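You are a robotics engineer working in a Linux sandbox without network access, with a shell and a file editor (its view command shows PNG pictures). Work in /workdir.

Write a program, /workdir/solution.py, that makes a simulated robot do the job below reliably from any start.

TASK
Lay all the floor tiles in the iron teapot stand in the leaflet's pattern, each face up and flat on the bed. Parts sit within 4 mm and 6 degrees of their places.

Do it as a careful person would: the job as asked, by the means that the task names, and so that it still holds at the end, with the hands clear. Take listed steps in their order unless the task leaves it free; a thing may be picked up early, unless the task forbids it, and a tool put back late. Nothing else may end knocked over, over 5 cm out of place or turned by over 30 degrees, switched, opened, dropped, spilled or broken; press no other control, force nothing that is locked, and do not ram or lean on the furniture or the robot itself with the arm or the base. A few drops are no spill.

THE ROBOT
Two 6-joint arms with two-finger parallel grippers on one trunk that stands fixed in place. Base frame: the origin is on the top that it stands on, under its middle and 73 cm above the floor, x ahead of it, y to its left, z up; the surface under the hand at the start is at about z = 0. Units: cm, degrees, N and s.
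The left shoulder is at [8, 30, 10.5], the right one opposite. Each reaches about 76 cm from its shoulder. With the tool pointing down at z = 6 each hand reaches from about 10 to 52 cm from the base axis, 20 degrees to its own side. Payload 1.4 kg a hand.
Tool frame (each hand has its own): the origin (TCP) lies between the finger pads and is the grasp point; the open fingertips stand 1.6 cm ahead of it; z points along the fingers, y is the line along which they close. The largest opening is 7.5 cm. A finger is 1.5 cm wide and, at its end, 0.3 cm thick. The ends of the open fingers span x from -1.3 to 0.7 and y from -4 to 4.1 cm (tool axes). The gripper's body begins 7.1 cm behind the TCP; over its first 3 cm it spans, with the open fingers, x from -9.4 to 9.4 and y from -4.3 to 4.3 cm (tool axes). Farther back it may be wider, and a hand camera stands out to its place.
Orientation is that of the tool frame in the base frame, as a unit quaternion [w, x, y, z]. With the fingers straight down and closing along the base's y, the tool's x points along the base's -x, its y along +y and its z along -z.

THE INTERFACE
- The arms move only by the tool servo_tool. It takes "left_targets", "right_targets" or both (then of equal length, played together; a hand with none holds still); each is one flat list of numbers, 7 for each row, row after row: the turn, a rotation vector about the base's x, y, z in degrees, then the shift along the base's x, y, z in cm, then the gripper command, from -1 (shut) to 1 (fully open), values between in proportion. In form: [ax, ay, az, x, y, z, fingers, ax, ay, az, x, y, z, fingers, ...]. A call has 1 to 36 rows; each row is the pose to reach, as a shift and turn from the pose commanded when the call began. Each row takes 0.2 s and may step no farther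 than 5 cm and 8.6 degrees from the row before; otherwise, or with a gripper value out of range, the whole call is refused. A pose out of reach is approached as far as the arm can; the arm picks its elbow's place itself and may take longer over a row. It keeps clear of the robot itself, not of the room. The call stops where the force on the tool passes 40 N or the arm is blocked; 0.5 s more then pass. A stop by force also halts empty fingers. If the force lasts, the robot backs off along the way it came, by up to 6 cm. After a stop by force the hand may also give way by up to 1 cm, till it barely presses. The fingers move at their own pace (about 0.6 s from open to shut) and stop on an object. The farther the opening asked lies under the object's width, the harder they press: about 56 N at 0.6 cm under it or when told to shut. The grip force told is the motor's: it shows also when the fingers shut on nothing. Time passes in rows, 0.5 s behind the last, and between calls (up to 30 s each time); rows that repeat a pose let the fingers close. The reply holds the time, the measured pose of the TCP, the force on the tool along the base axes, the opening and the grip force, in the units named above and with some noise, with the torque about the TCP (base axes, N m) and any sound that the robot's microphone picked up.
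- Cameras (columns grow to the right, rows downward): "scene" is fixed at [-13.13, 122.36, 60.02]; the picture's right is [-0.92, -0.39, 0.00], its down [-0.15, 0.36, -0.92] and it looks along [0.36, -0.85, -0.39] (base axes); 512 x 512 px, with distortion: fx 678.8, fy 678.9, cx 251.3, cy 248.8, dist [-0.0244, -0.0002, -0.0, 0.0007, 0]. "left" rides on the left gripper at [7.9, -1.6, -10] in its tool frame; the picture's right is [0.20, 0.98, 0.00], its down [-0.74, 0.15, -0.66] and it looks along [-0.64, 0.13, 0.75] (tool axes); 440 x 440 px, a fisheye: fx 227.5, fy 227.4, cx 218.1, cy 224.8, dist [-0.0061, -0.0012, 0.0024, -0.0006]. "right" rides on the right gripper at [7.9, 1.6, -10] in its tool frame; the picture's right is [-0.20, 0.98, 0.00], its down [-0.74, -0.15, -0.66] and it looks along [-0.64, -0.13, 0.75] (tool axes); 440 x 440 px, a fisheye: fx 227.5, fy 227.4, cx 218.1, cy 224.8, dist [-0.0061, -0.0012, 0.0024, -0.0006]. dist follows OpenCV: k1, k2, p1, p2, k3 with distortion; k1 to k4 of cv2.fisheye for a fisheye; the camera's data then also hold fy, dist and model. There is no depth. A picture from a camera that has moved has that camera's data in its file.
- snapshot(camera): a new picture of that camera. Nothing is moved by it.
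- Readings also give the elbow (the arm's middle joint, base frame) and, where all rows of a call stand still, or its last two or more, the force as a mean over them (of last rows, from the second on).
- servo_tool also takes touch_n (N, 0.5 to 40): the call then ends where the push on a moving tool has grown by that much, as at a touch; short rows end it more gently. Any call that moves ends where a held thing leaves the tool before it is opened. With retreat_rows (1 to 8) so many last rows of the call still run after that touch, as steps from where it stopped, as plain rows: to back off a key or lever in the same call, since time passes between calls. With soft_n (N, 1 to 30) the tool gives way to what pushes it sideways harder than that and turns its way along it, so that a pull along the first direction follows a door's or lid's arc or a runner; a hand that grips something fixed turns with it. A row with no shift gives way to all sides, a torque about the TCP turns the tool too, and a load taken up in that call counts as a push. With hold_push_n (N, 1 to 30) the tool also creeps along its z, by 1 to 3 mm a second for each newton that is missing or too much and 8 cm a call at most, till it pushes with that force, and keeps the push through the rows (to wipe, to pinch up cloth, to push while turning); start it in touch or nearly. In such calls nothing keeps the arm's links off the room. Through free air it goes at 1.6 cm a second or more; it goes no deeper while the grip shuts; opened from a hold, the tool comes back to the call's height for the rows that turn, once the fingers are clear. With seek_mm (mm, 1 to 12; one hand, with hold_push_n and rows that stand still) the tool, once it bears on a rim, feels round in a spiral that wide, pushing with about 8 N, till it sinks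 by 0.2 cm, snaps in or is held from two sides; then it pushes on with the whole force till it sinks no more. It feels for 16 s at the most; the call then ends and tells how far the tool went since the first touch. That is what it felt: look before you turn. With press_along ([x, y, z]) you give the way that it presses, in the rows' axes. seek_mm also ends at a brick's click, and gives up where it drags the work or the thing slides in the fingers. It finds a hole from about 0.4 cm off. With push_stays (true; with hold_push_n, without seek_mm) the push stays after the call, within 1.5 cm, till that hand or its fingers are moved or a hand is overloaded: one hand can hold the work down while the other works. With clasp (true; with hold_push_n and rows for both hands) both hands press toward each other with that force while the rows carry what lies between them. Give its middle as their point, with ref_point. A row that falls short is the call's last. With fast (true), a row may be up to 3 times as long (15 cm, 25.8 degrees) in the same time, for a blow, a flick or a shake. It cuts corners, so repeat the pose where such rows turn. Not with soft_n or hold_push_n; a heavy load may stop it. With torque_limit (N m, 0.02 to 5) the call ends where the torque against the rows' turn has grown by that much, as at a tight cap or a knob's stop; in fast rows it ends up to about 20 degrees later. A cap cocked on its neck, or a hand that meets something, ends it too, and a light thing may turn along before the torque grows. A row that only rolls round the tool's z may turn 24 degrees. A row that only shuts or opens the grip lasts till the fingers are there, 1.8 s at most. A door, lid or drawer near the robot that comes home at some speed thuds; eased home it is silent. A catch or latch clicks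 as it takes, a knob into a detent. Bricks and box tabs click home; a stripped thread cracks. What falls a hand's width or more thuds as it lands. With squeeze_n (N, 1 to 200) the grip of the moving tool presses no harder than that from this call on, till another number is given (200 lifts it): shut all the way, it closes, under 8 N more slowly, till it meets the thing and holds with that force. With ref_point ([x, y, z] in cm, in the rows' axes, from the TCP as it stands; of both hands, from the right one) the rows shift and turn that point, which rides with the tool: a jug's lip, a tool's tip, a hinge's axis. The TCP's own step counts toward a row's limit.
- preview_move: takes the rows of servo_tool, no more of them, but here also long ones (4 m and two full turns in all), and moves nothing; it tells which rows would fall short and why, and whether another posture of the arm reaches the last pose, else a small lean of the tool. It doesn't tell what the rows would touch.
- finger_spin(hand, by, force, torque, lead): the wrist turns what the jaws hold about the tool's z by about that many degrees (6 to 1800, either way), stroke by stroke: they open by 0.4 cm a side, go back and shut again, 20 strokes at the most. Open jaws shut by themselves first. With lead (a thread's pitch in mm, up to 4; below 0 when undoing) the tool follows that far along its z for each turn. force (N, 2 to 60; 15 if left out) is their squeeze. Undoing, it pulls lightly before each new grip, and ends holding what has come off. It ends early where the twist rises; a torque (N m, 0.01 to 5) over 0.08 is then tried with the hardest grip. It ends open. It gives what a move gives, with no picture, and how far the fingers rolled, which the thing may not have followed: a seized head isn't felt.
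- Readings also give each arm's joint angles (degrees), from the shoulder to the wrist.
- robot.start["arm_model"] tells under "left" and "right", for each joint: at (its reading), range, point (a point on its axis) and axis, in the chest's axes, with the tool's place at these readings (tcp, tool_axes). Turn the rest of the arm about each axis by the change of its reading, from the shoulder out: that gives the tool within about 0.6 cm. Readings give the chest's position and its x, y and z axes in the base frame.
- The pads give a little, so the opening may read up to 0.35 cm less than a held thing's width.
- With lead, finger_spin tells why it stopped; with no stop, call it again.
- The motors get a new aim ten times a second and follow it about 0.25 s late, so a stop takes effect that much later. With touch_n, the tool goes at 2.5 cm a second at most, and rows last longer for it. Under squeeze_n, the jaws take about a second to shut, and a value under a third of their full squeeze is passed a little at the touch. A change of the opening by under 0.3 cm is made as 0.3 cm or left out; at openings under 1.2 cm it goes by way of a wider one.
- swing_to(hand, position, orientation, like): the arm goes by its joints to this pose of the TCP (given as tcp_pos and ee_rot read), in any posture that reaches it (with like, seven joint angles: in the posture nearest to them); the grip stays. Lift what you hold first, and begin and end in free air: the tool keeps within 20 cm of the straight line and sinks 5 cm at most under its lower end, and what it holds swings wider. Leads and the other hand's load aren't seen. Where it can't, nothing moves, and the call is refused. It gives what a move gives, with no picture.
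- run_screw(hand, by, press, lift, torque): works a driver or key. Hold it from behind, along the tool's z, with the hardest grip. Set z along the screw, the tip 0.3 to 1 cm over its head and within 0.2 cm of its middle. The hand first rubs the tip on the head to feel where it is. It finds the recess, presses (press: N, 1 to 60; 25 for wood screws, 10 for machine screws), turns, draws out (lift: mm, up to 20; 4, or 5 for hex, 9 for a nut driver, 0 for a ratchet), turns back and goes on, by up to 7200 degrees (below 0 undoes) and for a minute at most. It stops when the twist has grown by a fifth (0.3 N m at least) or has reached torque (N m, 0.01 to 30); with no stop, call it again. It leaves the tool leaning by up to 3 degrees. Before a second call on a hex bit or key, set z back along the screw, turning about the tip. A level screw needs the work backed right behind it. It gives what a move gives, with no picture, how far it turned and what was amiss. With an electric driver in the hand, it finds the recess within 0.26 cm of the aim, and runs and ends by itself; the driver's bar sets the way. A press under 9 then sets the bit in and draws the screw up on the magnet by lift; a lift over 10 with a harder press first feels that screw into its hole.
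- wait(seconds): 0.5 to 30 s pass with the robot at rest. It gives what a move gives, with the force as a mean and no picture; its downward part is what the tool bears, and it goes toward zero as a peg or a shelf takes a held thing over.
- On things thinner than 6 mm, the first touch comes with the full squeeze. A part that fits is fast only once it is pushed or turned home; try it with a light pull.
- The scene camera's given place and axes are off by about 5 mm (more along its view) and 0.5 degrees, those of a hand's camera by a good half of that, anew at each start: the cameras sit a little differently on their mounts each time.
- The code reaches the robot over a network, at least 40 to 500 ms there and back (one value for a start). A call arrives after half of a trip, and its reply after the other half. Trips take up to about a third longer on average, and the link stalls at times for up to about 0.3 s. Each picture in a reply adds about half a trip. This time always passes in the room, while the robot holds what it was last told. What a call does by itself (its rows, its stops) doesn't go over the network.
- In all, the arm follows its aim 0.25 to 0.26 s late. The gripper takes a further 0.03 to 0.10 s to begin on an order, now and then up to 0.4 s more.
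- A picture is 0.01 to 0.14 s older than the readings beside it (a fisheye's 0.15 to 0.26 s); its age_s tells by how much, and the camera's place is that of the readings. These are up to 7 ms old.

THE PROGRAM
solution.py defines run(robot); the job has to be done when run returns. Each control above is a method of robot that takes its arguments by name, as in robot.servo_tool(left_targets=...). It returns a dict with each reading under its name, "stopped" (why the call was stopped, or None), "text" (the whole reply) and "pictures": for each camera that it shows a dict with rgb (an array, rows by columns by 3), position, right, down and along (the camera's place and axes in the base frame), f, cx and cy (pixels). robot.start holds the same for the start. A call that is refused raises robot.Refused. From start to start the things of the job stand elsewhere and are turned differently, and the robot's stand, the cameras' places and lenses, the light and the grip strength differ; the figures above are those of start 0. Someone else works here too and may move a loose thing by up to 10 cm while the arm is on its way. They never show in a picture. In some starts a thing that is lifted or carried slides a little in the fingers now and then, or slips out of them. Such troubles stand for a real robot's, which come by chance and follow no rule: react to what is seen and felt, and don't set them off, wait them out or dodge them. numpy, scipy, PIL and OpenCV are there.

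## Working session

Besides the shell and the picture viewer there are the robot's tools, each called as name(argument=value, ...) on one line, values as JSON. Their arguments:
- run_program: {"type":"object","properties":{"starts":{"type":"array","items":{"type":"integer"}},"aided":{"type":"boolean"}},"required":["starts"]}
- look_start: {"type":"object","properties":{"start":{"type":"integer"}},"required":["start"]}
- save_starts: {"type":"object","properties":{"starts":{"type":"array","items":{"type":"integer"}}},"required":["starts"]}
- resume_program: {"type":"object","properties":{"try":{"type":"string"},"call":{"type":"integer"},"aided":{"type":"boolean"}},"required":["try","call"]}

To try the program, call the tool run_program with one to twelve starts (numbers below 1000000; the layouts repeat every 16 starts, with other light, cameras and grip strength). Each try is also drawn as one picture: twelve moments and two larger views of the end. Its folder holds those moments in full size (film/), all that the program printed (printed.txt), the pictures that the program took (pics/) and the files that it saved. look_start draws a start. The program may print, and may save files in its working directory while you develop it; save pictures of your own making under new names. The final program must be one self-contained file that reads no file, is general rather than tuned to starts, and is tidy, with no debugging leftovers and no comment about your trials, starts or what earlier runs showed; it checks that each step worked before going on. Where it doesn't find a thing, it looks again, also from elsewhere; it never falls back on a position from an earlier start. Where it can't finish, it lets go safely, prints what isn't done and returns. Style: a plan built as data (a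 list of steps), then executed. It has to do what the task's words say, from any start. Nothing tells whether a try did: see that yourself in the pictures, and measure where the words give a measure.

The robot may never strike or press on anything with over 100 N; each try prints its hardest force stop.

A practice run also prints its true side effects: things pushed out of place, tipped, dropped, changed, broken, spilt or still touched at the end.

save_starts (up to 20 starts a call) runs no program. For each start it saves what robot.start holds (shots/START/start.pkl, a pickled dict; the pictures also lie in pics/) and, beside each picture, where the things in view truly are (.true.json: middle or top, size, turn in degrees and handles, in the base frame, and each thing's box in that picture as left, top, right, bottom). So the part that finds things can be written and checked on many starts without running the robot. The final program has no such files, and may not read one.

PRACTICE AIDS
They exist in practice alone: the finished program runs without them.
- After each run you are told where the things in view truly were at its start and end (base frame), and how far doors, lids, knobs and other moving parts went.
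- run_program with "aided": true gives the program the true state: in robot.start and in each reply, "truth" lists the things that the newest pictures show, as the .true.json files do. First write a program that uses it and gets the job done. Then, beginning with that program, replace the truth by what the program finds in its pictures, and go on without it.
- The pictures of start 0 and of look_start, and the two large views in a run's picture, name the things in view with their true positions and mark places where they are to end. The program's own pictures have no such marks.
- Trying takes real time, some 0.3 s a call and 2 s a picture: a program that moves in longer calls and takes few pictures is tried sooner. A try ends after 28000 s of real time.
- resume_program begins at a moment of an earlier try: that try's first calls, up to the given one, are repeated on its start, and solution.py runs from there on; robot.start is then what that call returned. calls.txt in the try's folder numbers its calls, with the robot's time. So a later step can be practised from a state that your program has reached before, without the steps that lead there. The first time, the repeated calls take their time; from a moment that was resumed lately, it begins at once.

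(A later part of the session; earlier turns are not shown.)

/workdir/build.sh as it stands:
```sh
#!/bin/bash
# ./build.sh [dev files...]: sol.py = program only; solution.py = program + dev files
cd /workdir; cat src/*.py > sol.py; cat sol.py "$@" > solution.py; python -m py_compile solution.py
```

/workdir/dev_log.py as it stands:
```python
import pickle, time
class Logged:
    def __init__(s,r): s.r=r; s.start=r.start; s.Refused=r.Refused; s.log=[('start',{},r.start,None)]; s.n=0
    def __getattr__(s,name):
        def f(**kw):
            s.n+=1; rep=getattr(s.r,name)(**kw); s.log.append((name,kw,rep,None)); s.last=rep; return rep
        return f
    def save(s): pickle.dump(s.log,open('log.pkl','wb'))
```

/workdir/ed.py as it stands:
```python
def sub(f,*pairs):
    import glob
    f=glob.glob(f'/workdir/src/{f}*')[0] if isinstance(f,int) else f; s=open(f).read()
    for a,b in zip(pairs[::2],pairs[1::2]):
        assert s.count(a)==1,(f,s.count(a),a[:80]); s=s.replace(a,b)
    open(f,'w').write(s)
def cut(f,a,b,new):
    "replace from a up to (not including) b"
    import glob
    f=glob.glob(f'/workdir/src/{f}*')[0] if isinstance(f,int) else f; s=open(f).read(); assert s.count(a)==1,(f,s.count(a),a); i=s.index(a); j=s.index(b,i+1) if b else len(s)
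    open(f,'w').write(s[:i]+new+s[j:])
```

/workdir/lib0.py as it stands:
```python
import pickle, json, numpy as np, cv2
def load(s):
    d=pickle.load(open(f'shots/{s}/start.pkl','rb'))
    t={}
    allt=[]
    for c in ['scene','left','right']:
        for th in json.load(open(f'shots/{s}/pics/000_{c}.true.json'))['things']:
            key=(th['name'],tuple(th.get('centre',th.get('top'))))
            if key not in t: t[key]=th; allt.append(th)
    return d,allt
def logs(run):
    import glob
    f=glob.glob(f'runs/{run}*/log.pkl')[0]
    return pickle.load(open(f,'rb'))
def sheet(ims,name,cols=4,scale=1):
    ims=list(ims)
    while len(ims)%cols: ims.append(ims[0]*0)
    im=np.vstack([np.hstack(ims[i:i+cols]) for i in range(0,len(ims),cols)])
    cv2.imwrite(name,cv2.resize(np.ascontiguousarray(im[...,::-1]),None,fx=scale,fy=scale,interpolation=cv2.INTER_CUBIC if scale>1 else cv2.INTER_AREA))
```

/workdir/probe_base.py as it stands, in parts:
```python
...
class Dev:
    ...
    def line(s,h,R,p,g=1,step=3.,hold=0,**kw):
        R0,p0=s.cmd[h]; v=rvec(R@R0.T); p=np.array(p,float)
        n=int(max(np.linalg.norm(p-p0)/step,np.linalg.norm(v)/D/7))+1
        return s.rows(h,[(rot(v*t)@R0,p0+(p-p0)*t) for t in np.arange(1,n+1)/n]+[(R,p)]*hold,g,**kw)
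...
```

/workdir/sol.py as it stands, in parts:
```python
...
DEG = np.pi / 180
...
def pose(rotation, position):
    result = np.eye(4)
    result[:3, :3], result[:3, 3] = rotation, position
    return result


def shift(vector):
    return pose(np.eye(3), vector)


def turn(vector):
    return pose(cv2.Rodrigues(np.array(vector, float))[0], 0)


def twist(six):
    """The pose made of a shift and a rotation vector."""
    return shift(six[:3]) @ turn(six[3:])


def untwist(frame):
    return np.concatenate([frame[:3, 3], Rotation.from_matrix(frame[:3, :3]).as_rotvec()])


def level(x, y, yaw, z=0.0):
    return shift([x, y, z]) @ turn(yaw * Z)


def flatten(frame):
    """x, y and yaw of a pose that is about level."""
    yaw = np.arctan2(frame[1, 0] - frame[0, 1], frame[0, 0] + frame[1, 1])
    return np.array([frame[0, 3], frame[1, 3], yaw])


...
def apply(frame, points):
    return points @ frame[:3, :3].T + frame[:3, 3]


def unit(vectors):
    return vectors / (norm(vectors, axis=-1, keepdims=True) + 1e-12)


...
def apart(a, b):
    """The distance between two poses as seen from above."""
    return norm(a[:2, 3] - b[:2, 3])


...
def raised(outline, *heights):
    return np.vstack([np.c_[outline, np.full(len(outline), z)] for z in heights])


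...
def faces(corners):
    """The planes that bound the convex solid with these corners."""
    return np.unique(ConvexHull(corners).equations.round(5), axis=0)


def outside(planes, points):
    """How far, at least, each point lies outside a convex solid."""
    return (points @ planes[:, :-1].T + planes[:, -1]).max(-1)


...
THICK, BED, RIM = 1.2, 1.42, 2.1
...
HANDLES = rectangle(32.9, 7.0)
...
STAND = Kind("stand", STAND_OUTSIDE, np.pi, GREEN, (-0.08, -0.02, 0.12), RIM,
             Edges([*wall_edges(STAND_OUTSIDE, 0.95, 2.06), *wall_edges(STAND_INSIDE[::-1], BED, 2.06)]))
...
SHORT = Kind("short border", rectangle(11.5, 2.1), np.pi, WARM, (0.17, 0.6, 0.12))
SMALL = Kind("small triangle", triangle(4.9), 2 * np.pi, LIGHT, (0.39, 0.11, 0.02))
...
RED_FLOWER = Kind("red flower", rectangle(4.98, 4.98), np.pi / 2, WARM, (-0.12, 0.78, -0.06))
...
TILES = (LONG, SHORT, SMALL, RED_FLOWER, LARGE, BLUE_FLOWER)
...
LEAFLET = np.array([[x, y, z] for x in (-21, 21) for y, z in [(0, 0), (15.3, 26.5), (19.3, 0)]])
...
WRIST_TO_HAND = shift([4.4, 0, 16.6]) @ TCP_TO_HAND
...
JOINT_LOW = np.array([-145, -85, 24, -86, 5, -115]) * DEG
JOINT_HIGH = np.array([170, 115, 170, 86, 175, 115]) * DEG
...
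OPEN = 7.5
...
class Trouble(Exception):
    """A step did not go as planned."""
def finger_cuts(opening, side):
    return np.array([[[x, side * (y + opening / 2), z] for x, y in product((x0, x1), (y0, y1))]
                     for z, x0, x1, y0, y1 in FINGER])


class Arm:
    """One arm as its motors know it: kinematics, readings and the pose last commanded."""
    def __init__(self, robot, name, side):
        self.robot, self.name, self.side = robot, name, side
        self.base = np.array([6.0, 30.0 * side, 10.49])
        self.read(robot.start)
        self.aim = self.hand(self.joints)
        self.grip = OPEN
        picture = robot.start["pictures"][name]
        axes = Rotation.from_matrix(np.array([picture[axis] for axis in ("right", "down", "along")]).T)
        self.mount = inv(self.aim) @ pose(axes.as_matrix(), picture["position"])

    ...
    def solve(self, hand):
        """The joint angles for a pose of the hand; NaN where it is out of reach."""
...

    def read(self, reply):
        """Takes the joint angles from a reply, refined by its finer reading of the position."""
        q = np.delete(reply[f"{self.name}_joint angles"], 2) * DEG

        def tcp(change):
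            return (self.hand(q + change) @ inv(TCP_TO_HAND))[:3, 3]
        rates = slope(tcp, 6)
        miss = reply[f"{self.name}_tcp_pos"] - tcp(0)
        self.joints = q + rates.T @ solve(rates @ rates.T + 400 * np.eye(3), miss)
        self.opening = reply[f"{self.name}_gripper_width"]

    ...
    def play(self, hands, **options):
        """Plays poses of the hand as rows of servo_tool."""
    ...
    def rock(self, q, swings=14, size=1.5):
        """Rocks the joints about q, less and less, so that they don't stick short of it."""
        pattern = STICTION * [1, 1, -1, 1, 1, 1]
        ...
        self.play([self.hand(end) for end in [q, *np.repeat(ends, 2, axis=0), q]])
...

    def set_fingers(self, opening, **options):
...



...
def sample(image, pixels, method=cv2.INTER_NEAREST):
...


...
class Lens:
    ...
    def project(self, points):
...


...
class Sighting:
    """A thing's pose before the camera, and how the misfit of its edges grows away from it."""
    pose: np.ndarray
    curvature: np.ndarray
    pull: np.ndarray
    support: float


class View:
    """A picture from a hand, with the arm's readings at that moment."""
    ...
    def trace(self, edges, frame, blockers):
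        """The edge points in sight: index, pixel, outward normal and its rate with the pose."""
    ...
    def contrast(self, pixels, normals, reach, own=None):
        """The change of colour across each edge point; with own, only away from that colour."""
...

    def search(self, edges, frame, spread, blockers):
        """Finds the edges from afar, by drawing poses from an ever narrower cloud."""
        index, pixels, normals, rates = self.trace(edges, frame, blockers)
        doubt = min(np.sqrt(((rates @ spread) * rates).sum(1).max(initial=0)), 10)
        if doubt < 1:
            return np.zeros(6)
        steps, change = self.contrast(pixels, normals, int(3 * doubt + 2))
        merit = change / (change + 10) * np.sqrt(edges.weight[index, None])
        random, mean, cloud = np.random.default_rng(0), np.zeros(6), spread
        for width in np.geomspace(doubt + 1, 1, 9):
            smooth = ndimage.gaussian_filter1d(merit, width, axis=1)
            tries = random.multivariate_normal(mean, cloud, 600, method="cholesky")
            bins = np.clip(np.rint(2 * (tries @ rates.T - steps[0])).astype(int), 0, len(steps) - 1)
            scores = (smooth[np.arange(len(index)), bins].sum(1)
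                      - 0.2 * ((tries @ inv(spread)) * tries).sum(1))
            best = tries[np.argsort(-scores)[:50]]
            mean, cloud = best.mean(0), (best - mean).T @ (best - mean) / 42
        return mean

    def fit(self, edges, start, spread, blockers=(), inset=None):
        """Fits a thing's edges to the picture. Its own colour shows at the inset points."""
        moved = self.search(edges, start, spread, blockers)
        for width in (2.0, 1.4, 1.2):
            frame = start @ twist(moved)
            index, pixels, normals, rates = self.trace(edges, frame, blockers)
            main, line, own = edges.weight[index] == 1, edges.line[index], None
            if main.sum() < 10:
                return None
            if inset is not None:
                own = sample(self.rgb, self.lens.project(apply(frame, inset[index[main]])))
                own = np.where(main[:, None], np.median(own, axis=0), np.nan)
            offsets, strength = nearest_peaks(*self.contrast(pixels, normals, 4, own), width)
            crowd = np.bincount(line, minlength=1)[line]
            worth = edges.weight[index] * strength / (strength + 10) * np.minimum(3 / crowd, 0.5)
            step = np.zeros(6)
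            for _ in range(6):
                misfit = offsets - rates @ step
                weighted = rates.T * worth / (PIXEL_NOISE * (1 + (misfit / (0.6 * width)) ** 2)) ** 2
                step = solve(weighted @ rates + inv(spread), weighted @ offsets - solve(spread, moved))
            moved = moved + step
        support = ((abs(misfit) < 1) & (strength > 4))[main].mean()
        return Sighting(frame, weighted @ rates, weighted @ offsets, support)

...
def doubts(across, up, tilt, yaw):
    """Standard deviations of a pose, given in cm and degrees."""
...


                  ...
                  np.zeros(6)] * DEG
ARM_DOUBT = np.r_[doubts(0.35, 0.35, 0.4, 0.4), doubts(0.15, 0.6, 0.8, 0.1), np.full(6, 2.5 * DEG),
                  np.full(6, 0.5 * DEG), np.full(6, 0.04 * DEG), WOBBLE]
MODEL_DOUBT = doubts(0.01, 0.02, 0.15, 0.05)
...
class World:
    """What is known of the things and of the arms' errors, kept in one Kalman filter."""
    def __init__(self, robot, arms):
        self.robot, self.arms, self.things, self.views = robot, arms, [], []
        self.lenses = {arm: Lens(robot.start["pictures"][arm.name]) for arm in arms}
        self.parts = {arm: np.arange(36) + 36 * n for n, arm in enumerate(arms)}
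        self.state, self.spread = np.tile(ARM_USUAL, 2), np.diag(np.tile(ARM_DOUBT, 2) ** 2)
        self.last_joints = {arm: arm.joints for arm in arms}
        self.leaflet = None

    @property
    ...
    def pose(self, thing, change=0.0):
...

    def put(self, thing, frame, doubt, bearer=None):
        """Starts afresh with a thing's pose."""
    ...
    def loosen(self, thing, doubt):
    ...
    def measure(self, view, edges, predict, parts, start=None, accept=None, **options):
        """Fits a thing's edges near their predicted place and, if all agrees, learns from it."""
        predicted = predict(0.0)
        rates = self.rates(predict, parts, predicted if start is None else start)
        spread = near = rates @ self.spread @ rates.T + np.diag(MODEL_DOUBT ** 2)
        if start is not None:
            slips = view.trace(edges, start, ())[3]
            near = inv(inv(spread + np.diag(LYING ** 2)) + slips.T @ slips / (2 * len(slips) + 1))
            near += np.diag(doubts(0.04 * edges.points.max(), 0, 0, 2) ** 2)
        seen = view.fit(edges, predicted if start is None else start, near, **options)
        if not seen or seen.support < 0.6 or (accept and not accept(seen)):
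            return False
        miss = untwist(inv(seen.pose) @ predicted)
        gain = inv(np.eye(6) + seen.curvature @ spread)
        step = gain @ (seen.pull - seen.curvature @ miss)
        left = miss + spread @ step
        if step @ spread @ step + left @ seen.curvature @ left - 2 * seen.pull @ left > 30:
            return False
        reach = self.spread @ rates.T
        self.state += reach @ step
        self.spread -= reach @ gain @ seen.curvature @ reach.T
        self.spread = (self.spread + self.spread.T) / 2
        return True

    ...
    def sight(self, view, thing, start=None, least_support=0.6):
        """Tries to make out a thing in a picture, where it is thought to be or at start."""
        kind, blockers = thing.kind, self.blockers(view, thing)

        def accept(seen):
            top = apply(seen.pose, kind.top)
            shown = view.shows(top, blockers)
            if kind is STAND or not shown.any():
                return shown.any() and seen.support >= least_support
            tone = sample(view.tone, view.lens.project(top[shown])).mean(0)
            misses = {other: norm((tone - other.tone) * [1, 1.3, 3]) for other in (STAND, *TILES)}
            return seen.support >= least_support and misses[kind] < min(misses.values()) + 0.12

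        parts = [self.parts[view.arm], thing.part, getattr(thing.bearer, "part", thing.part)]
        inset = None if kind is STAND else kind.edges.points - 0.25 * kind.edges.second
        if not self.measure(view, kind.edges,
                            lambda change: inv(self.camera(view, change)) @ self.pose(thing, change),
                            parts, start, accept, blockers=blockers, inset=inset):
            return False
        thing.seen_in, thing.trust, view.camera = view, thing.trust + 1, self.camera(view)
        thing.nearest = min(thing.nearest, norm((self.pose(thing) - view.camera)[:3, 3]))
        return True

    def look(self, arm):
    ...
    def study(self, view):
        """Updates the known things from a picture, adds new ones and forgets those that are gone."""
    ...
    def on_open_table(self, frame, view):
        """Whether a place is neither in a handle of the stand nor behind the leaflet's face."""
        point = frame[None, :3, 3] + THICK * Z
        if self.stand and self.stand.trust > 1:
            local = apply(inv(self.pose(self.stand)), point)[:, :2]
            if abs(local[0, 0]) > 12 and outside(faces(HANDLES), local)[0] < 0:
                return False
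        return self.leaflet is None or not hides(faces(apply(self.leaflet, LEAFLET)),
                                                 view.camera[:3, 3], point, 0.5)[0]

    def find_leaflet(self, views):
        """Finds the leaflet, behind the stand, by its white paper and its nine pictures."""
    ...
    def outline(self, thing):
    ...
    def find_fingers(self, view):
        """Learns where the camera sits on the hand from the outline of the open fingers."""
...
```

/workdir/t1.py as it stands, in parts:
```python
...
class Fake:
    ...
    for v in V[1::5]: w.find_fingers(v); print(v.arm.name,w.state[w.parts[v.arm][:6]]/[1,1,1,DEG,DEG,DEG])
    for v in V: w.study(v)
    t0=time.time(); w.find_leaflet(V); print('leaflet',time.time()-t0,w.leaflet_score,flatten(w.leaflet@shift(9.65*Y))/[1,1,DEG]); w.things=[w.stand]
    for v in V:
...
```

```bash
cd /workdir && python - <<'E'
from ed import *
cut(40,'    def search(','        merit = change','''    def doubt(self, edges, frame, spread):
        """By how many pixels the edges may well be off."""
        rates = self.trace(edges, frame, ())[3]
        return np.sqrt(((rates @ spread) * rates).sum(1).max(initial=0))

    def search(self, edges, frame, spread, doubt, blockers):
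        """Finds the edges from afar, by drawing poses from an ever narrower cloud."""
        index, pixels, normals, rates = self.trace(edges, frame, blockers)
        if doubt < 1 or len(index) < 10:
            return np.zeros(6)
        steps, change = self.contrast(pixels, normals, int(3 * doubt + 2))
''')
sub(40,'''    def fit(self, edges, start, spread, blockers=(), inset=None):''','''    def fit(self, edges, start, spread, blockers=(), inset=None, most_doubt=40):''',
'''        moved = self.search(edges, start, spread, blockers)
''','''        doubt = self.doubt(edges, start, spread)
        if doubt > most_doubt:
            return None
        moved = self.search(edges, start, spread, doubt, blockers)
        moved += self.search(edges, start @ twist(moved), spread / 9, doubt / 3, blockers)
''','weighted @ offsets, support)','weighted @ offsets, support, doubt)','''    support: float
''','''    support: float
    doubt: float
''','np.geomspace(doubt + 1, 1, 9)','np.geomspace(doubt + 1, 1, 11)','600, method','800, method')
sub(50,'seen.support < 0.6 or','seen.support < min(0.6 + 0.06 * seen.doubt, 0.8) or',
'''        gain = inv(np.eye(6) + seen.curvature @ spread)
        step = gain @ (seen.pull - seen.curvature @ miss)
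''','''        curvature, pull = self.belief * seen.curvature, self.belief * seen.pull
        gain = inv(np.eye(6) + curvature @ spread)
        step = gain @ (pull - curvature @ miss)
''','left @ seen.curvature @ left - 2 * seen.pull @ left','left @ curvature @ left - 2 * pull @ left','gain @ seen.curvature @ reach.T','gain @ curvature @ reach.T',
'''        self.leaflet = None
''','''        self.leaflet, self.belief = None, 1.0
''','blockers=blockers, inset=inset):','''blockers=blockers, inset=inset,
                            most_doubt=5 if start is None and not thing.bearer else 40):''')
sub('t1.py','''    for v in V: w.study(v)
''','''    w.belief=.05
    for v in V: w.study(v)
    w.belief=1
''')
E
./build.sh; python t1.py 2 | tail -n +8 |cut -c1-100 >v/o2 & sleep 8; python t1.py 10 | tail -n +8; wait; head -19 v/o2
```

```text
leaflet 1.1742734909057617 0.8655677488999926 [ 64.11 -30.68 -91.46]
0.1 1 0 | 0.4 1 0 | 0.2 2 1 | 0.7 5 5 | 0.6 5 4 | 0.8 5 4 | 1.6 10 8 | 1.5 12 11 | 1.1 12 3 | 0.4 12 0 | 2.2 12 0 | 1.6 12 0 | 0.5 12 0 | 0.4 11 0 | 0.4 11 4 | 0.8 11 8 | 0.6 13 2 | 0.9 15 8 | 0.7 15 8 | 0.8 15 11 | 0.8 15 9 | 0.3 15 5 | 0.5 15 3 | 1.1 16 7 | 2.1 15 6 | 2.1 16 6 | 0.9 15 6 | 1.1 15 1 | 1.1 16 9 | 0.8 16 8 | 0.9 17 5 | 0.9 16 4 | 
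stand           24 [ 31.23 -37.17] err [-0.27  0.33] 0.2 iron teapot 
large triangle  13 [26.81 12.64] err [-0.19  0.24] -0.2 large triang
short border    11 [11.88  0.74] err [-0.22  0.34] 0.2 short border
large triangle  13 [ 28.83 -10.63] err [-0.27  0.37] 0.5 large triang
long border     8 [ 20.   -38.78] err [-0.2   0.32] -0.3 long border 
long border     11 [ 45.49 -28.15] err [-0.21  0.35] -0.0 long border 
small triangle  10 [ 47.35 -11.65] err [0.15 0.25] -135.1 small triang
small triangle  7 [ 14.82 -35.51] err [-0.18  0.29] 0.4 small triang
red flower      8 [  8.51 -15.31] err [-0.19  0.29] 0.2 flower tile
blue flower     10 [35.16  6.33] err [-0.24  0.33] 0.0 flower tile
short border    5 [  8.9 -47.9] err [-0.2  0.3] 0.2 short border
large triangle  8 [ 18.34 -64.04] err [-0.26  0.36] 0.8 large triang
red flower      6 [ 40.63 -61.48] err [-0.17  0.32] 0.8 flower tile
large triangle  7 [ 52.03 -59.34] err [-0.27  0.36] 0.0 large triang
small triangle  4 [ 30.54 -67.53] err [-0.16  0.37] 0.3 small triang
small triangle  2 [ 29.52 -59.17] err [-0.18  0.43] 0.3 small triang
[[ 0.24  0.11  0.64 -0.19 -0.08  0.15]
 [-0.01 -0.02  0.02  0.06 -1.07  0.  ]
 [ 0.06 -0.76  1.19 -0.87  0.   -4.47]
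 [ 0.    0.88  0.18  0.81  0.25 -0.01]
 [ 0.08  0.05  0.02  0.03  0.09  0.17]
 [-0.01  0.02  0.01 -0.04 -0.03  0.07]]
[[-0.49  0.03 -0.9  -0.18 -0.3  -0.25]
 [ 0.01  0.04 -0.37  0.03 -0.42 -0.  ]
 [-0.24 -0.52 -0.23  0.67 -0.57  5.19]
 [ 0.    0.61  0.13  0.5   0.26  0.05]
 [ 0.16  0.05  0.02  0.06  0.09  0.19]
 [-0.02 -0.   -0.02  0.01  0.04 -0.03]]
leaflet 1.214059829711914 1.11010991189944 [  62.85   -1.3  -129.46]
0.1 1 0 | 0.4 3 2 | 1.2 4 3 | 1.0 8 8 | 0.8 9 6 | 0.4 9 5 | 1.2 10 4 | 1.8 11 7 | 2.7 14 7 | 1.0 15 
stand           22 [40.96 16.76] err [-1.04 -0.44] -0.4 iron teapot 
large triangle  8 [33.24 46.59] err [-0.76 -0.41] -0.5 large triang
large triangle  7 [48.69 59.36] err [-0.71 -0.64] -0.5 large triang
long border     15 [31.09 22.04] err [-0.91 -0.36] -0.4 long border 
short border    12 [ 27.27 -21.91] err [-1.43 -0.31] -0.6 short border
small triangle  14 [16.05  1.34] err [-1.15 -0.26] -0.7 small triang
red flower      14 [21.34 -5.33] err [-1.26 -0.23] -0.4 flower tile
large triangle  8 [17.37 25.41] err [-0.93 -0.19] -0.3 large triang
large triangle  6 [-0.95 15.13] err [-1.05  0.03] -0.1 large triang
small triangle  10 [ 16.51 -21.47] err [-1.49 -0.17] -0.9 small triang
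small triangle  4 [78.47 23.1 ] err [-0.53 -0.7 ] -137.6 small triang
short border    7 [43.37 39.82] err [-0.83 -0.48] -1.1 short border
red flower      7 [76.56 41.38] err [-0.84 -0.82] 0.2 flower tile
blue flower     5 [69.43 34.67] err [-0.77 -1.03] -1.2 flower tile
small triangle  6 [58.43 36.72] err [-0.87 -0.78] -0.3 small triang
long border     6 [54.18 14.84] err [-1.02 -0.66] -0.5 long border 
[[ 0.38  0.04 -0.17 -0.35 -0.2   0.2 ]
```

View /workdir/v/a.png

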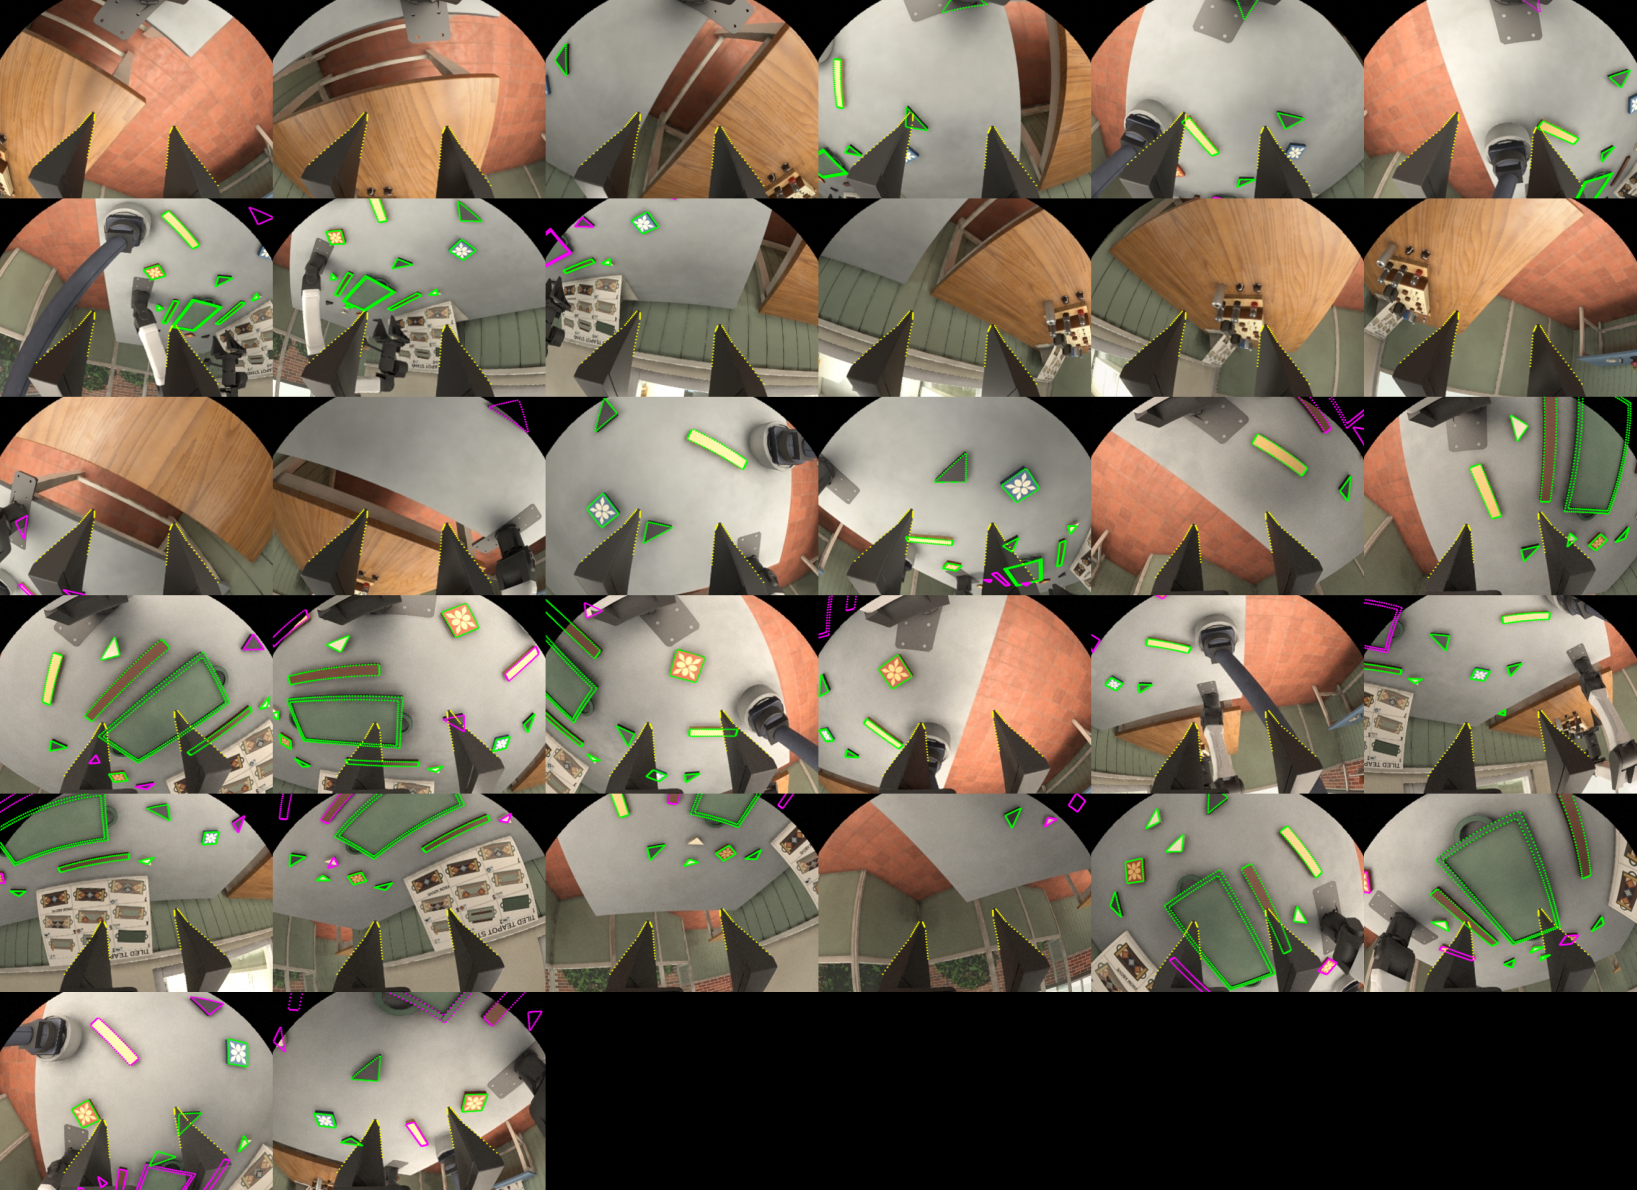

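```bash
cd /workdir
python - <<'E'
from ed import *
sub(50,'doubts(0.35, 0.35, 0.4, 0.4), doubts(0.15, 0.6, 0.8, 0.1), np.full(6, 2.5 * DEG),\n                  ','doubts(0.35, 0.6, 0.4, 0.4), doubts(0.15, 0.4, 0.7, 0.1),\n                  np.array([1, 1, 1.2, 2.5, 2.5, 4]) * DEG, ',
'''        point = frame[None, :3, 3] + THICK * Z
''','''        point = frame[None, :3, 3] + THICK * Z
        if any(apart(frame, shift(foot)) < 6 for foot in [0 * X, *(arm.base for arm in self.arms)]):
            return False
''','''Whether a place is neither in a handle of the stand nor behind the leaflet's face.''','''Whether a place is off the robot's feet, the stand's handles and the leaflet.''',
'''            if kind is STAND or not shown.any():
                return shown.any() and seen.support >= least_support
            tone = sample(view.tone, view.lens.project(top[shown])).mean(0)
''','''            if seen.support < least_support or not shown.any():
                return False
            pixels = view.lens.project(top[shown])
            if kind is STAND or (thing.trust and np.median(sample(view.rgb, pixels).max(1)) > 248):
                return True
            tone = sample(view.tone, pixels).mean(0)
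''','return seen.support >= least_support and misses','return misses')
E
cat > src/60_motion.py <<'E'

# ------------------------------------------------------------------------------------ moving

TRAVEL_HEIGHT = 5.2
# The arm as chains of balls: link, first and last centre in the link's frame, radius.
BALLS = [(0, (0, 0, 0), (0, 0, 26.4), 4.0), (1, (-5.8, 0, 1.4), (0, 0, 25.2), 3.8),
         (3, (0, 0, 0), (-5.2, 0, 0), 3.8), (4, (4.5, 0, 15), (4.5, 0, 11), 3.5),
         (4, (-1, 3, 9.6), (8.2, 3, 9.6), 1.4), (4, (-1, -3, 9.6), (8.2, -3, 9.6), 1.4),
         (4, (-7.8, -1.6, 11.2), (-7.8, 1.6, 11.2), 1.8)]


def chain(first, last, radius):
    """Rows of centre and radius of balls that overlap along a line."""
    centres = np.linspace(first, last, int(norm(np.subtract(last, first)) / radius) + 2)
    return np.c_[centres, np.full(len(centres), radius)]


TRUNK = np.vstack([chain((-1.2, 0, 10.5), (-15.9, 0, 54.5), 2.5), chain((0, 0, 4), (0, 0, 8), 4.0),
                   [0, 0, 1, 5.4], chain((6, 30, 1), (6, 30, 6), 4.2), chain((6, -30, 1), (6, -30, 6), 4.2)])


class Mover:
    """Moves the hands to true poses, clear of everything that is known."""

    def __init__(self, world):
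        self.world = world

    def joints_for(self, arm, target):
        """The joint angles that truly bring a hand to the pose, or None."""
        q = arm.solve(target)
        for _ in range(3):
            if not np.isnan(q).any():
                q = arm.solve(target @ inv(self.world.hand(arm, q)) @ arm.hand(q))
        return q if np.all((JOINT_LOW <= q) & (q <= JOINT_HIGH)) else None

    def balls(self, arm, q):
        links = [*arm.links(q)[:4], self.world.hand(arm, q)]
        return np.vstack([chain(*apply(links[link], np.array(ends)), radius)
                          for link, *ends, radius in BALLS])

    def gauge(self, arm, ignore=()):
        """A function of joint angles and opening that tells how much room the arm has to spare."""
        world = self.world
        other = next(other for other in world.arms if other is not arm)
        round_ones = np.vstack([TRUNK, self.balls(other, other.parked)])
        solids = [(np.array([[0, 0, 1, 0]]), 0.1)]
        load = [apply(inv(world.hand(arm)) @ world.pose(tile), tile.kind.corners)
                for tile in world.tiles if tile.bearer is arm and tile not in ignore]
        for thing in world.things:
            if thing not in ignore and thing.bearer is not arm:
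                shapes = [thing.kind.solid] + [faces(raised(HANDLES, 0, RIM))] * (thing.kind is STAND)
                solids += [(planes @ inv(world.pose(thing)), 0.15) for planes in shapes]
        if world.leaflet is not None:
            solids += [(planes @ inv(world.leaflet), 1.2)
                       for planes in (faces(LEAFLET), np.array([[0, -1, 0, LEAFLET[:, 1].max()]]))]

        def room(q, opening):
            if q is None:
                return -np.inf
            cuts = np.hstack([finger_cuts(opening, side) for side in (1, -1)])
            tips = np.vstack([*cuts, *(cuts[1:] + cuts[:-1]) / 2, *load])
            balls = np.vstack([self.balls(arm, q)[4:], np.c_[apply(world.hand(arm, q), tips), 0 * tips[:, 0]]])
            centres, radii = balls[:, :3], balls[:, 3]
            spare = (norm(centres[:, None] - round_ones[:, :3], axis=2) - round_ones[:, 3]).min(1) - 0.5
            return (np.min([spare, *(outside(planes, centres) - margin for planes, margin in solids)],
                           axis=0) - radii).min()
        return room

    def sweep(self, arm, start, end):
        """Joint angles along the way between two postures, the fingertips changing height evenly."""
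        way = np.linspace(start, end, int(abs(end - start).sum() / (2.5 * DEG)) + 2)
        hands = np.array([arm.hand(q) for q in way])
        hands[:, 2, 3] = np.linspace(hands[0, 2, 3], hands[-1, 2, 3], len(way))
        even = np.array([arm.solve(hand) for hand in hands])
        return np.clip(np.where(np.isnan(even), way, even), JOINT_LOW - 2 * DEG, JOINT_HIGH + 2 * DEG)

    def follow(self, arm, hands):
        """Plays as few of these closely spaced poses as the limit on a row allows."""
        rows = [arm.aim]
        for hand, ahead in zip(hands, hands[1:]):
            step = untwist(inv(rows[-1]) @ ahead)
            if norm(step[:3]) > 3.5 or norm(step[3:]) > 8 * DEG:
                rows.append(hand)
        arm.play(rows[1:] + [hands[-1]] * 3)

    def swing(self, arm, end):
        """Goes to a posture by the simplest way that has room."""
        start, room = arm.solve(arm.aim), self.gauge(arm)
        enough = min(0.5, room(start, arm.grip) - 0.3, room(end, arm.grip) - 0.3)
        best = (-np.inf, None)
        for stops in [[], *([arm.posture(q[0], out, up, roll=q[5]) for q in (start, end)]
                            for out, up in [(34, 6), (26, 6), (20, 7), (17, 9), (26, 16)])]:
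            stops = [start, *stops, end]
            way = np.vstack([self.sweep(arm, a, b) for a, b in zip(stops, stops[1:])])
            best = max(best, (min(room(q, arm.grip) for q in way), way), key=lambda pair: pair[0])
            if best[0] >= enough:
                break
        if best[0] < min(enough, -0.3):
            raise Trouble(f"the {arm.name} arm has no free way")
        self.follow(arm, [arm.hand(q) for q in best[1]])

    def reach(self, arm, target):
        q = self.joints_for(arm, target)
        if q is None:
            raise Trouble(f"a pose is out of the {arm.name} arm's reach")
        return q

    def travel(self, arm, target):
        """Brings a hand to a pose in free air, with the other arm out of the way."""
        for other in self.world.arms:
            if other is not arm:
                self.park(other)
        self.swing(arm, self.reach(arm, target))

    def park(self, arm):
        if abs(arm.joints - arm.parked).max() > 3 * DEG:
            self.rise(arm)
            self.swing(arm, arm.parked)

    def glide(self, arm, end, pace=1.0):
        """Moves the commanded pose straight to its end, by the pace in each row."""
        step = untwist(inv(arm.aim) @ end)
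        count = int(max(norm(step[:3]) / pace, norm(step[3:]) / (5 * DEG))) + 1
        arm.play([arm.aim @ twist(step * min(n / count, 1)) for n in range(1, count + 3)])

    def rise(self, arm):
        """Lifts a hand straight up to the height at which it travels."""
        lift = TRAVEL_HEIGHT - self.world.hand(arm, arm.solve(arm.aim))[2, 3]
        if lift > 0.5:
            self.glide(arm, shift(lift * Z) @ arm.aim)

    def settle(self, arm, q, within=0.04):
        """Brings the joints to rest as near to q as their friction allows."""
        self.glide(arm, arm.hand(q))
        for _ in range(4):
            arm.rock(q)
            if norm((arm.hand(arm.joints) - arm.hand(q))[:3, 3] * [1, 1, 0.5]) < within:
                return

E
python - <<'E'
from ed import *
sub(30,'''    def read(self''','''    def posture(self, heading, out, up, tilt=0.0, roll=0.0):
        """Joint angles by the first joint's angle, the wrist's reach and the fingertips' height."""
        hand = level(*self.base[:2], -self.side * heading) @ shift([out, 0, up + 17.83])
        q = self.solve(hand @ turn((np.pi - tilt) * Y) @ WRIST_TO_HAND)
        return np.r_[q[:5], roll]

    def read(self''','''        self.grip = OPEN
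''','''        self.grip, self.parked = OPEN, self.posture(-60 * DEG, 17, 12)
''')
E
cat > dev_exp0.py <<'E'
np.set_printoptions(precision=2,suppress=True,linewidth=200)
def six(T): return untwist(T)/[1,1,1,DEG,DEG,DEG]
def survey(w,m):
    V=[]
    for a in w.arms:
        def go(q): m.follow(a,[a.hand(x) for x in m.sweep(a,a.solve(a.aim),q)])
        go(a.posture(a.joints[0],17,14))
    for a in w.arms:
        for h,up,tilt,roll in [(-90,14,0,0),(-35,14,0,0),(20,14,0,0),(75,14,0,0),(60,22,35,0),(20,22,35,0),(-15,22,35,0),(-50,22,35,0),(-45,12,0,-100),(50,12,0,100)]:
            go(a.posture(h*DEG,17,up,tilt*DEG,roll*DEG)); V.append(View(a,w.lenses[a],w.robot.snapshot(camera=a.name)['pictures'][a.name]['rgb']))
        go(a.parked)
    for v in V[1::3]: w.find_fingers(v)
    w.belief=.05
    for v in V: w.study(v)
    w.belief=1; w.find_leaflet(V); w.things=[w.stand]
    for v in V: w.study(v)
    print('leaflet',w.leaflet_score,flatten(w.leaflet@shift(9.65*Y))/[1,1,DEG])
    for t in w.things: print(t.kind.name,t.trust,flatten(w.pose(t))/[1,1,DEG])
E
cat > dev_exp1.py <<'E'
def run(robot):
    robot=Logged(robot)
    try:
        arms=[Arm(robot,'left',1),Arm(robot,'right',-1)]; w=World(robot,arms); m=Mover(w); survey(w,m)
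        for kind in TILES[:5]:
          try:
            width=np.ptp(kind.outline[:,1]); C=[]
            for t in w.tiles:
                if t.kind is kind and t.trust>2:
                    for a in arms:
                        room=m.gauge(a,[t])
                        for yaw in (0,np.pi):
                            g=level(0,0,yaw,THICK-.45); q=m.joints_for(a,w.pose(t)@g)
                            if room(q,width+1.6)>0: C.append((abs(apart(w.pose(t),shift(a.base))-33)+abs(q[5])*3,t,a,g))
            _,t,a,g=min(C,key=lambda c:c[0]); a.grip=min(OPEN,width+1.6)
            m.travel(a,shift(4.5*Z)@w.pose(t)@g); v=w.look(a); print(kind.name,a.name,'seen',t.seen_in is v,'call',robot.n)
            m.settle(a,m.reach(a,w.pose(t)@g),.08); v=w.look(a); print(' at grasp',t.seen_in is v,six(inv(w.pose(t)@g)@w.hand(a)))
            a.set_fingers(0,squeeze_n=15); print(' opening',a.opening,robot.last[a.name+'_grasp_force'])
            P=w.pose(t); w.put(t,P,doubts(.2,.1,3,3),a)
            def held(s): w.loosen(t,doubts(.1,.1,3,2)); v=w.look(a); print(' ',s,t.seen_in is v,six(g@inv(w.hand(a))@w.pose(t)),a.opening,'sd',np.sqrt(np.diag(w.spread)[t.part])/[1,1,1,DEG,DEG,DEG])
            held('closed'); m.rise(a); held('lifted')
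            q=a.solve(a.aim); m.swing(a,a.posture(q[0],26,6)); m.swing(a,q); held('carried')
            qf=m.reach(a,P@inv(w.pose(t))@w.hand(a)); r=apart(P,shift(a.base))-2; e=np.eye(6)[1]/r
            m.settle(a,qf-e*.8); held('settled'); o=[]
            for d in np.arange(-.4,1.3,.15):
                a.play([a.hand(qf+e*d)]*2); o.append([d,*(w.pose(t)-P)[:3,3],robot.last[a.name+'_wrist_force'][2]])
            print(np.array(o).T); held('down')
            a.set_fingers(width+.8); w.put(t,level(*flatten(w.pose(t))),doubts(.2,.005,.02,3)); m.rise(a); v=w.look(a); print('  released',t.seen_in is v,six(inv(P)@w.pose(t)))
            if kind in (SHORT,RED_FLOWER,SMALL):
              for tilt,roll in [(0,0),(35,0),(45,90)]:
                a.grip=0; P=w.pose(t); c=apply(P,np.r_[kind.outline.mean(0),THICK]); d=unit((c-a.base)*[1,1,0])
                T=level(c[0],c[1],np.arctan2(d[1],d[0]),THICK)@turn(-tilt*DEG*Y)@turn(roll*DEG*Z)@shift([.59*(tilt>0 and roll==0),0,0])
                m.travel(a,shift(4*Z)@T); w.look(a); m.settle(a,m.reach(a,shift(.7*Z)@T),.1); qf=m.reach(a,T)
                m.glide(a,shift(-1*Z)@a.hand(qf),.3); v=w.look(a); print('  touch',tilt,roll,(w.hand(a)-T)[:3,3],robot.last['text'][:0],t.seen_in is v)
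                h0=w.hand(a); m.glide(a,shift(-d*1.5*(1 if tilt else -1))@a.aim,.3); h1=w.hand(a); print('   force',robot.last[a.name+'_wrist_force'])
                m.rise(a); a.set_fingers(OPEN); w.loosen(t,doubts(1.5,0,0,20)); v=w.look(a); print('   hand moved',(h1-h0)[:3,3],'tile',(w.pose(t)-P)[:3,3],six(inv(P)@w.pose(t))[5],t.seen_in is v)
          except Trouble as e:
            print('TROUBLE',e); a.grip=OPEN; m.rise(a)
            if t.bearer: w.things.remove(t)
    finally: robot.save()
E
./build.sh dev_log.py dev_exp0.py dev_exp1.py; python -c "
from t1 import *
r=Fake(load(0)[0]); a=Arm(r,'left',1)
for p in [(-60,17,12,0,0),(20,17,22,35,0),(-45,17,12,0,-100),(0,34,6,0,0),(0,17,9,0,0),(0,26,16,0,0)]:
    q=a.posture(p[0]*DEG,p[1],p[2],p[3]*DEG,p[4]*DEG); print(q/DEG,a.hand(q)[:3,3]-a.base*[1,1,0],flatten(a.hand(q))[2]/DEG)
"
```

```text
[-60.   -22.52 120.91  81.62  90.     0.  ] [ 6.24 10.81 12.  ] 59.99999999999999
[ 20.   -26.06 102.2   68.86  90.     0.  ] [22.11 -8.05 22.63] -19.999999999999996
[ -45.    -22.52  120.91   81.62   90.   -100.  ] [ 9.43 15.72 12.  ] -55.0
[-0.   15.84 98.53 65.62 90.    0.  ] [29.48  0.    6.  ] 0.0
[ -0.   -22.77 127.88  74.89  90.     0.  ] [12.48  0.    9.  ] 0.0
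[-0.   -1.83 95.63 86.2  90.    0.  ] [21.48  0.   16.  ] 0.0
```

run_program(starts=[0], aided=true)

```text
start 0: the program ran to its end; ended at 637 s after 300 calls; force stops 0; side effects: none; picture: runs/009_start0/film.png
truly, at the start (base frame, cm): iron teapot stand middle [32.5, 5.0, 1.1], turned -90.0 degrees; long border tile middle [47.0, 3.3, 0.6], turned -95.0 degrees; long border tile middle [22.8, 4.3, 0.6], turned 91.0 degrees; short border tile middle [42.1, 31.9, 0.6], turned 90.0 degrees; short border tile middle [15.3, -22.4, 0.6], turned -167.0 degrees; small triangle tile middle [34.4, 34.1, 0.6], turned -115.0 degrees; small triangle tile middle [37.7, 45.8, 0.6], turned -105.0 degrees; small triangle tile middle [46.8, -23.1, 0.6], turned -51.0 degrees; small triangle tile middle [30.0, -33.7, 0.6], turned 24.0 degrees; large triangle tile middle [48.4, 37.7, 0.6], turned 133.0 degrees; large triangle tile middle [20.6, 42.1, 0.6], turned 152.0 degrees; large triangle tile middle [45.4, -14.9, 0.6], turned 143.0 degrees; large triangle tile middle [33.2, -23.1, 0.6], turned 99.0 degrees; flower tile middle [14.0, -6.2, 0.6], turned -127.0 degrees; flower tile middle [46.4, 49.3, 0.6], turned -11.0 degrees; tile leaflet middle [62.0, 6.7, 13.3], turned -91.0 degrees
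truly, at the end (base frame, cm): iron teapot stand middle [32.5, 5.0, 1.1], turned -90.0 degrees; long border tile middle [47.0, 3.3, 0.6], turned -95.0 degrees; long border tile middle [22.8, 4.3, 0.6], turned 90.0 degrees; short border tile middle [41.9, 31.8, 0.6], turned 90.0 degrees; short border tile middle [15.3, -22.4, 0.6], turned -167.0 degrees; small triangle tile middle [34.4, 34.1, 0.6], turned -115.0 degrees; small triangle tile middle [37.2, 45.6, 0.6], turned -104.0 degrees; small triangle tile middle [46.8, -23.1, 0.6], turned -51.0 degrees; small triangle tile middle [30.0, -33.7, 0.6], turned 24.0 degrees; large triangle tile middle [48.4, 37.7, 0.6], turned 133.0 degrees; large triangle tile middle [20.6, 42.1, 0.6], turned 152.0 degrees; large triangle tile middle [45.4, -14.9, 0.6], turned 143.0 degrees; large triangle tile middle [33.3, -22.6, 0.6], turned 97.0 degrees; flower tile middle [13.2, 8.7, 0.6], turned -109.0 degrees; flower tile middle [14.0, -6.2, 0.6], turned -127.0 degrees; flower tile middle [46.4, 49.3, 0.6], turned -11.0 degrees
23343864822 True
  touch 45 90 [0.96 0.47 0.43]  False
   force [3.0, 1.0, 0.1]
   hand moved [-0.94 -0.46  0.02] tile [0.08 0.06 0.  ] -0.34452626967986794 True
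red flower right seen True call 211
 at grasp True [-0.04 -0.   -0.15 -0.07  0.14 -0.15]
 opening 4.93 16.3
  closed True [ 0.08  0.01  0.19  0.46 -1.02  0.61] 4.93 sd [0.05 0.07 0.07 1.97 0.77 1.06]
  lifted True [ 0.08 -0.01  0.17 -0.56 -0.86  0.33] 4.93 sd [0.05 0.06 0.06 1.66 0.56 1.  ]
  carried True [ 0.08 -0.02  0.15 -0.79 -0.48  0.19] 4.93 sd [0.05 0.06 0.06 1.51 0.55 0.95]
  settled True [ 0.11 -0.02  0.18 -0.62 -1.51  0.25] 4.93 sd [0.05 0.06 0.06 1.79 0.74 0.98]
[[-0.4  -0.25 -0.1   0.05  0.2   0.35  0.5   0.65  0.8   0.95  1.1   1.25]
 [ 0.02  0.06  0.1   0.05  0.06  0.03 -0.    0.02 -0.01  0.01  0.    0.02]
 [ 0.2   0.22  0.19  0.19  0.21  0.08  0.14  0.    0.02 -0.04  0.   -0.04]
 [ 0.81  0.82  0.8   0.81  0.8   0.51  0.5   0.23  0.22  0.07  0.08  0.07]
 [-1.4   0.2  -1.4  -0.6  -0.3  -1.4   1.1  -1.    0.2   0.3   0.8   0.9 ]]
  down True [ 0.09 -0.    0.18  0.06 -1.4   0.49] 4.93 sd [0.05 0.06 0.07 1.83 0.75 1.  ]
  released True [-0.05 -0.05 -0.    0.    0.   -0.09]
  touch 0 0 [0.01 0.19 0.26]  True
   force [-1.7, -7.6, 0.4]
   hand moved [0.12 0.98 0.02] tile [ 0.04  0.25 -0.  ] 0.07038618528566777 True
  touch 35 0 [0.04 0.36 0.19]  True
   force [1.2, 5.6, 1.4]
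   hand moved [ 0.05 -0.04  0.  ] tile [-0.02 -0.13  0.  ] -0.052023699273003494 True
TROUBLE the right arm stopped: it fell short
large triangle right seen True call 269
 at grasp True [ 0.02  0.03  0.02 -0.05  0.04  0.1 ]
 opening 3.36 9.7
  closed False [-0.06 -0.02 -0.02  0.06 -0.05 -0.18] 3.36 sd [0.22 0.22 0.14 4.24 4.24 3.61]
  lifted True [-0.41  0.06  0.12 -0.99 -8.03  1.94] 3.36 sd [0.07 0.06 0.13 3.02 2.32 0.81]
  carried True [-0.47  0.09  0.16  0.23 -8.43  2.4 ] 3.36 sd [0.08 0.05 0.11 2.57 2.17 0.96]
  settled False [-0.47  0.09  0.16  0.22 -8.43  2.39] 3.36 sd [0.13 0.11 0.15 3.95 3.7  2.22]
[[-0.4  -0.25 -0.1   0.05  0.2   0.35  0.5   0.65  0.8   0.95  1.1   1.25]
 [ 0.29  0.25  0.26  0.26  0.25  0.25  0.27  0.26  0.26  0.27  0.24  0.27]
 [ 0.2   0.19  0.22  0.2   0.15  0.11  0.08  0.05  0.12  0.08  0.04  0.03]
 [ 0.76  0.7   0.7   0.64  0.61  0.42  0.29  0.31  0.28  0.28  0.26  0.25]
 [-0.3   0.4   1.8   1.6   1.8   1.4   2.1   3.3   4.4   6.1   6.4   6.  ]]
  down False [-0.47  0.09  0.16  0.22 -8.43  2.39] 3.36 sd [0.16 0.15 0.18 4.96 4.77 2.99]
  released False [-0.14 -0.15  0.   -0.   -0.    0.15]
```

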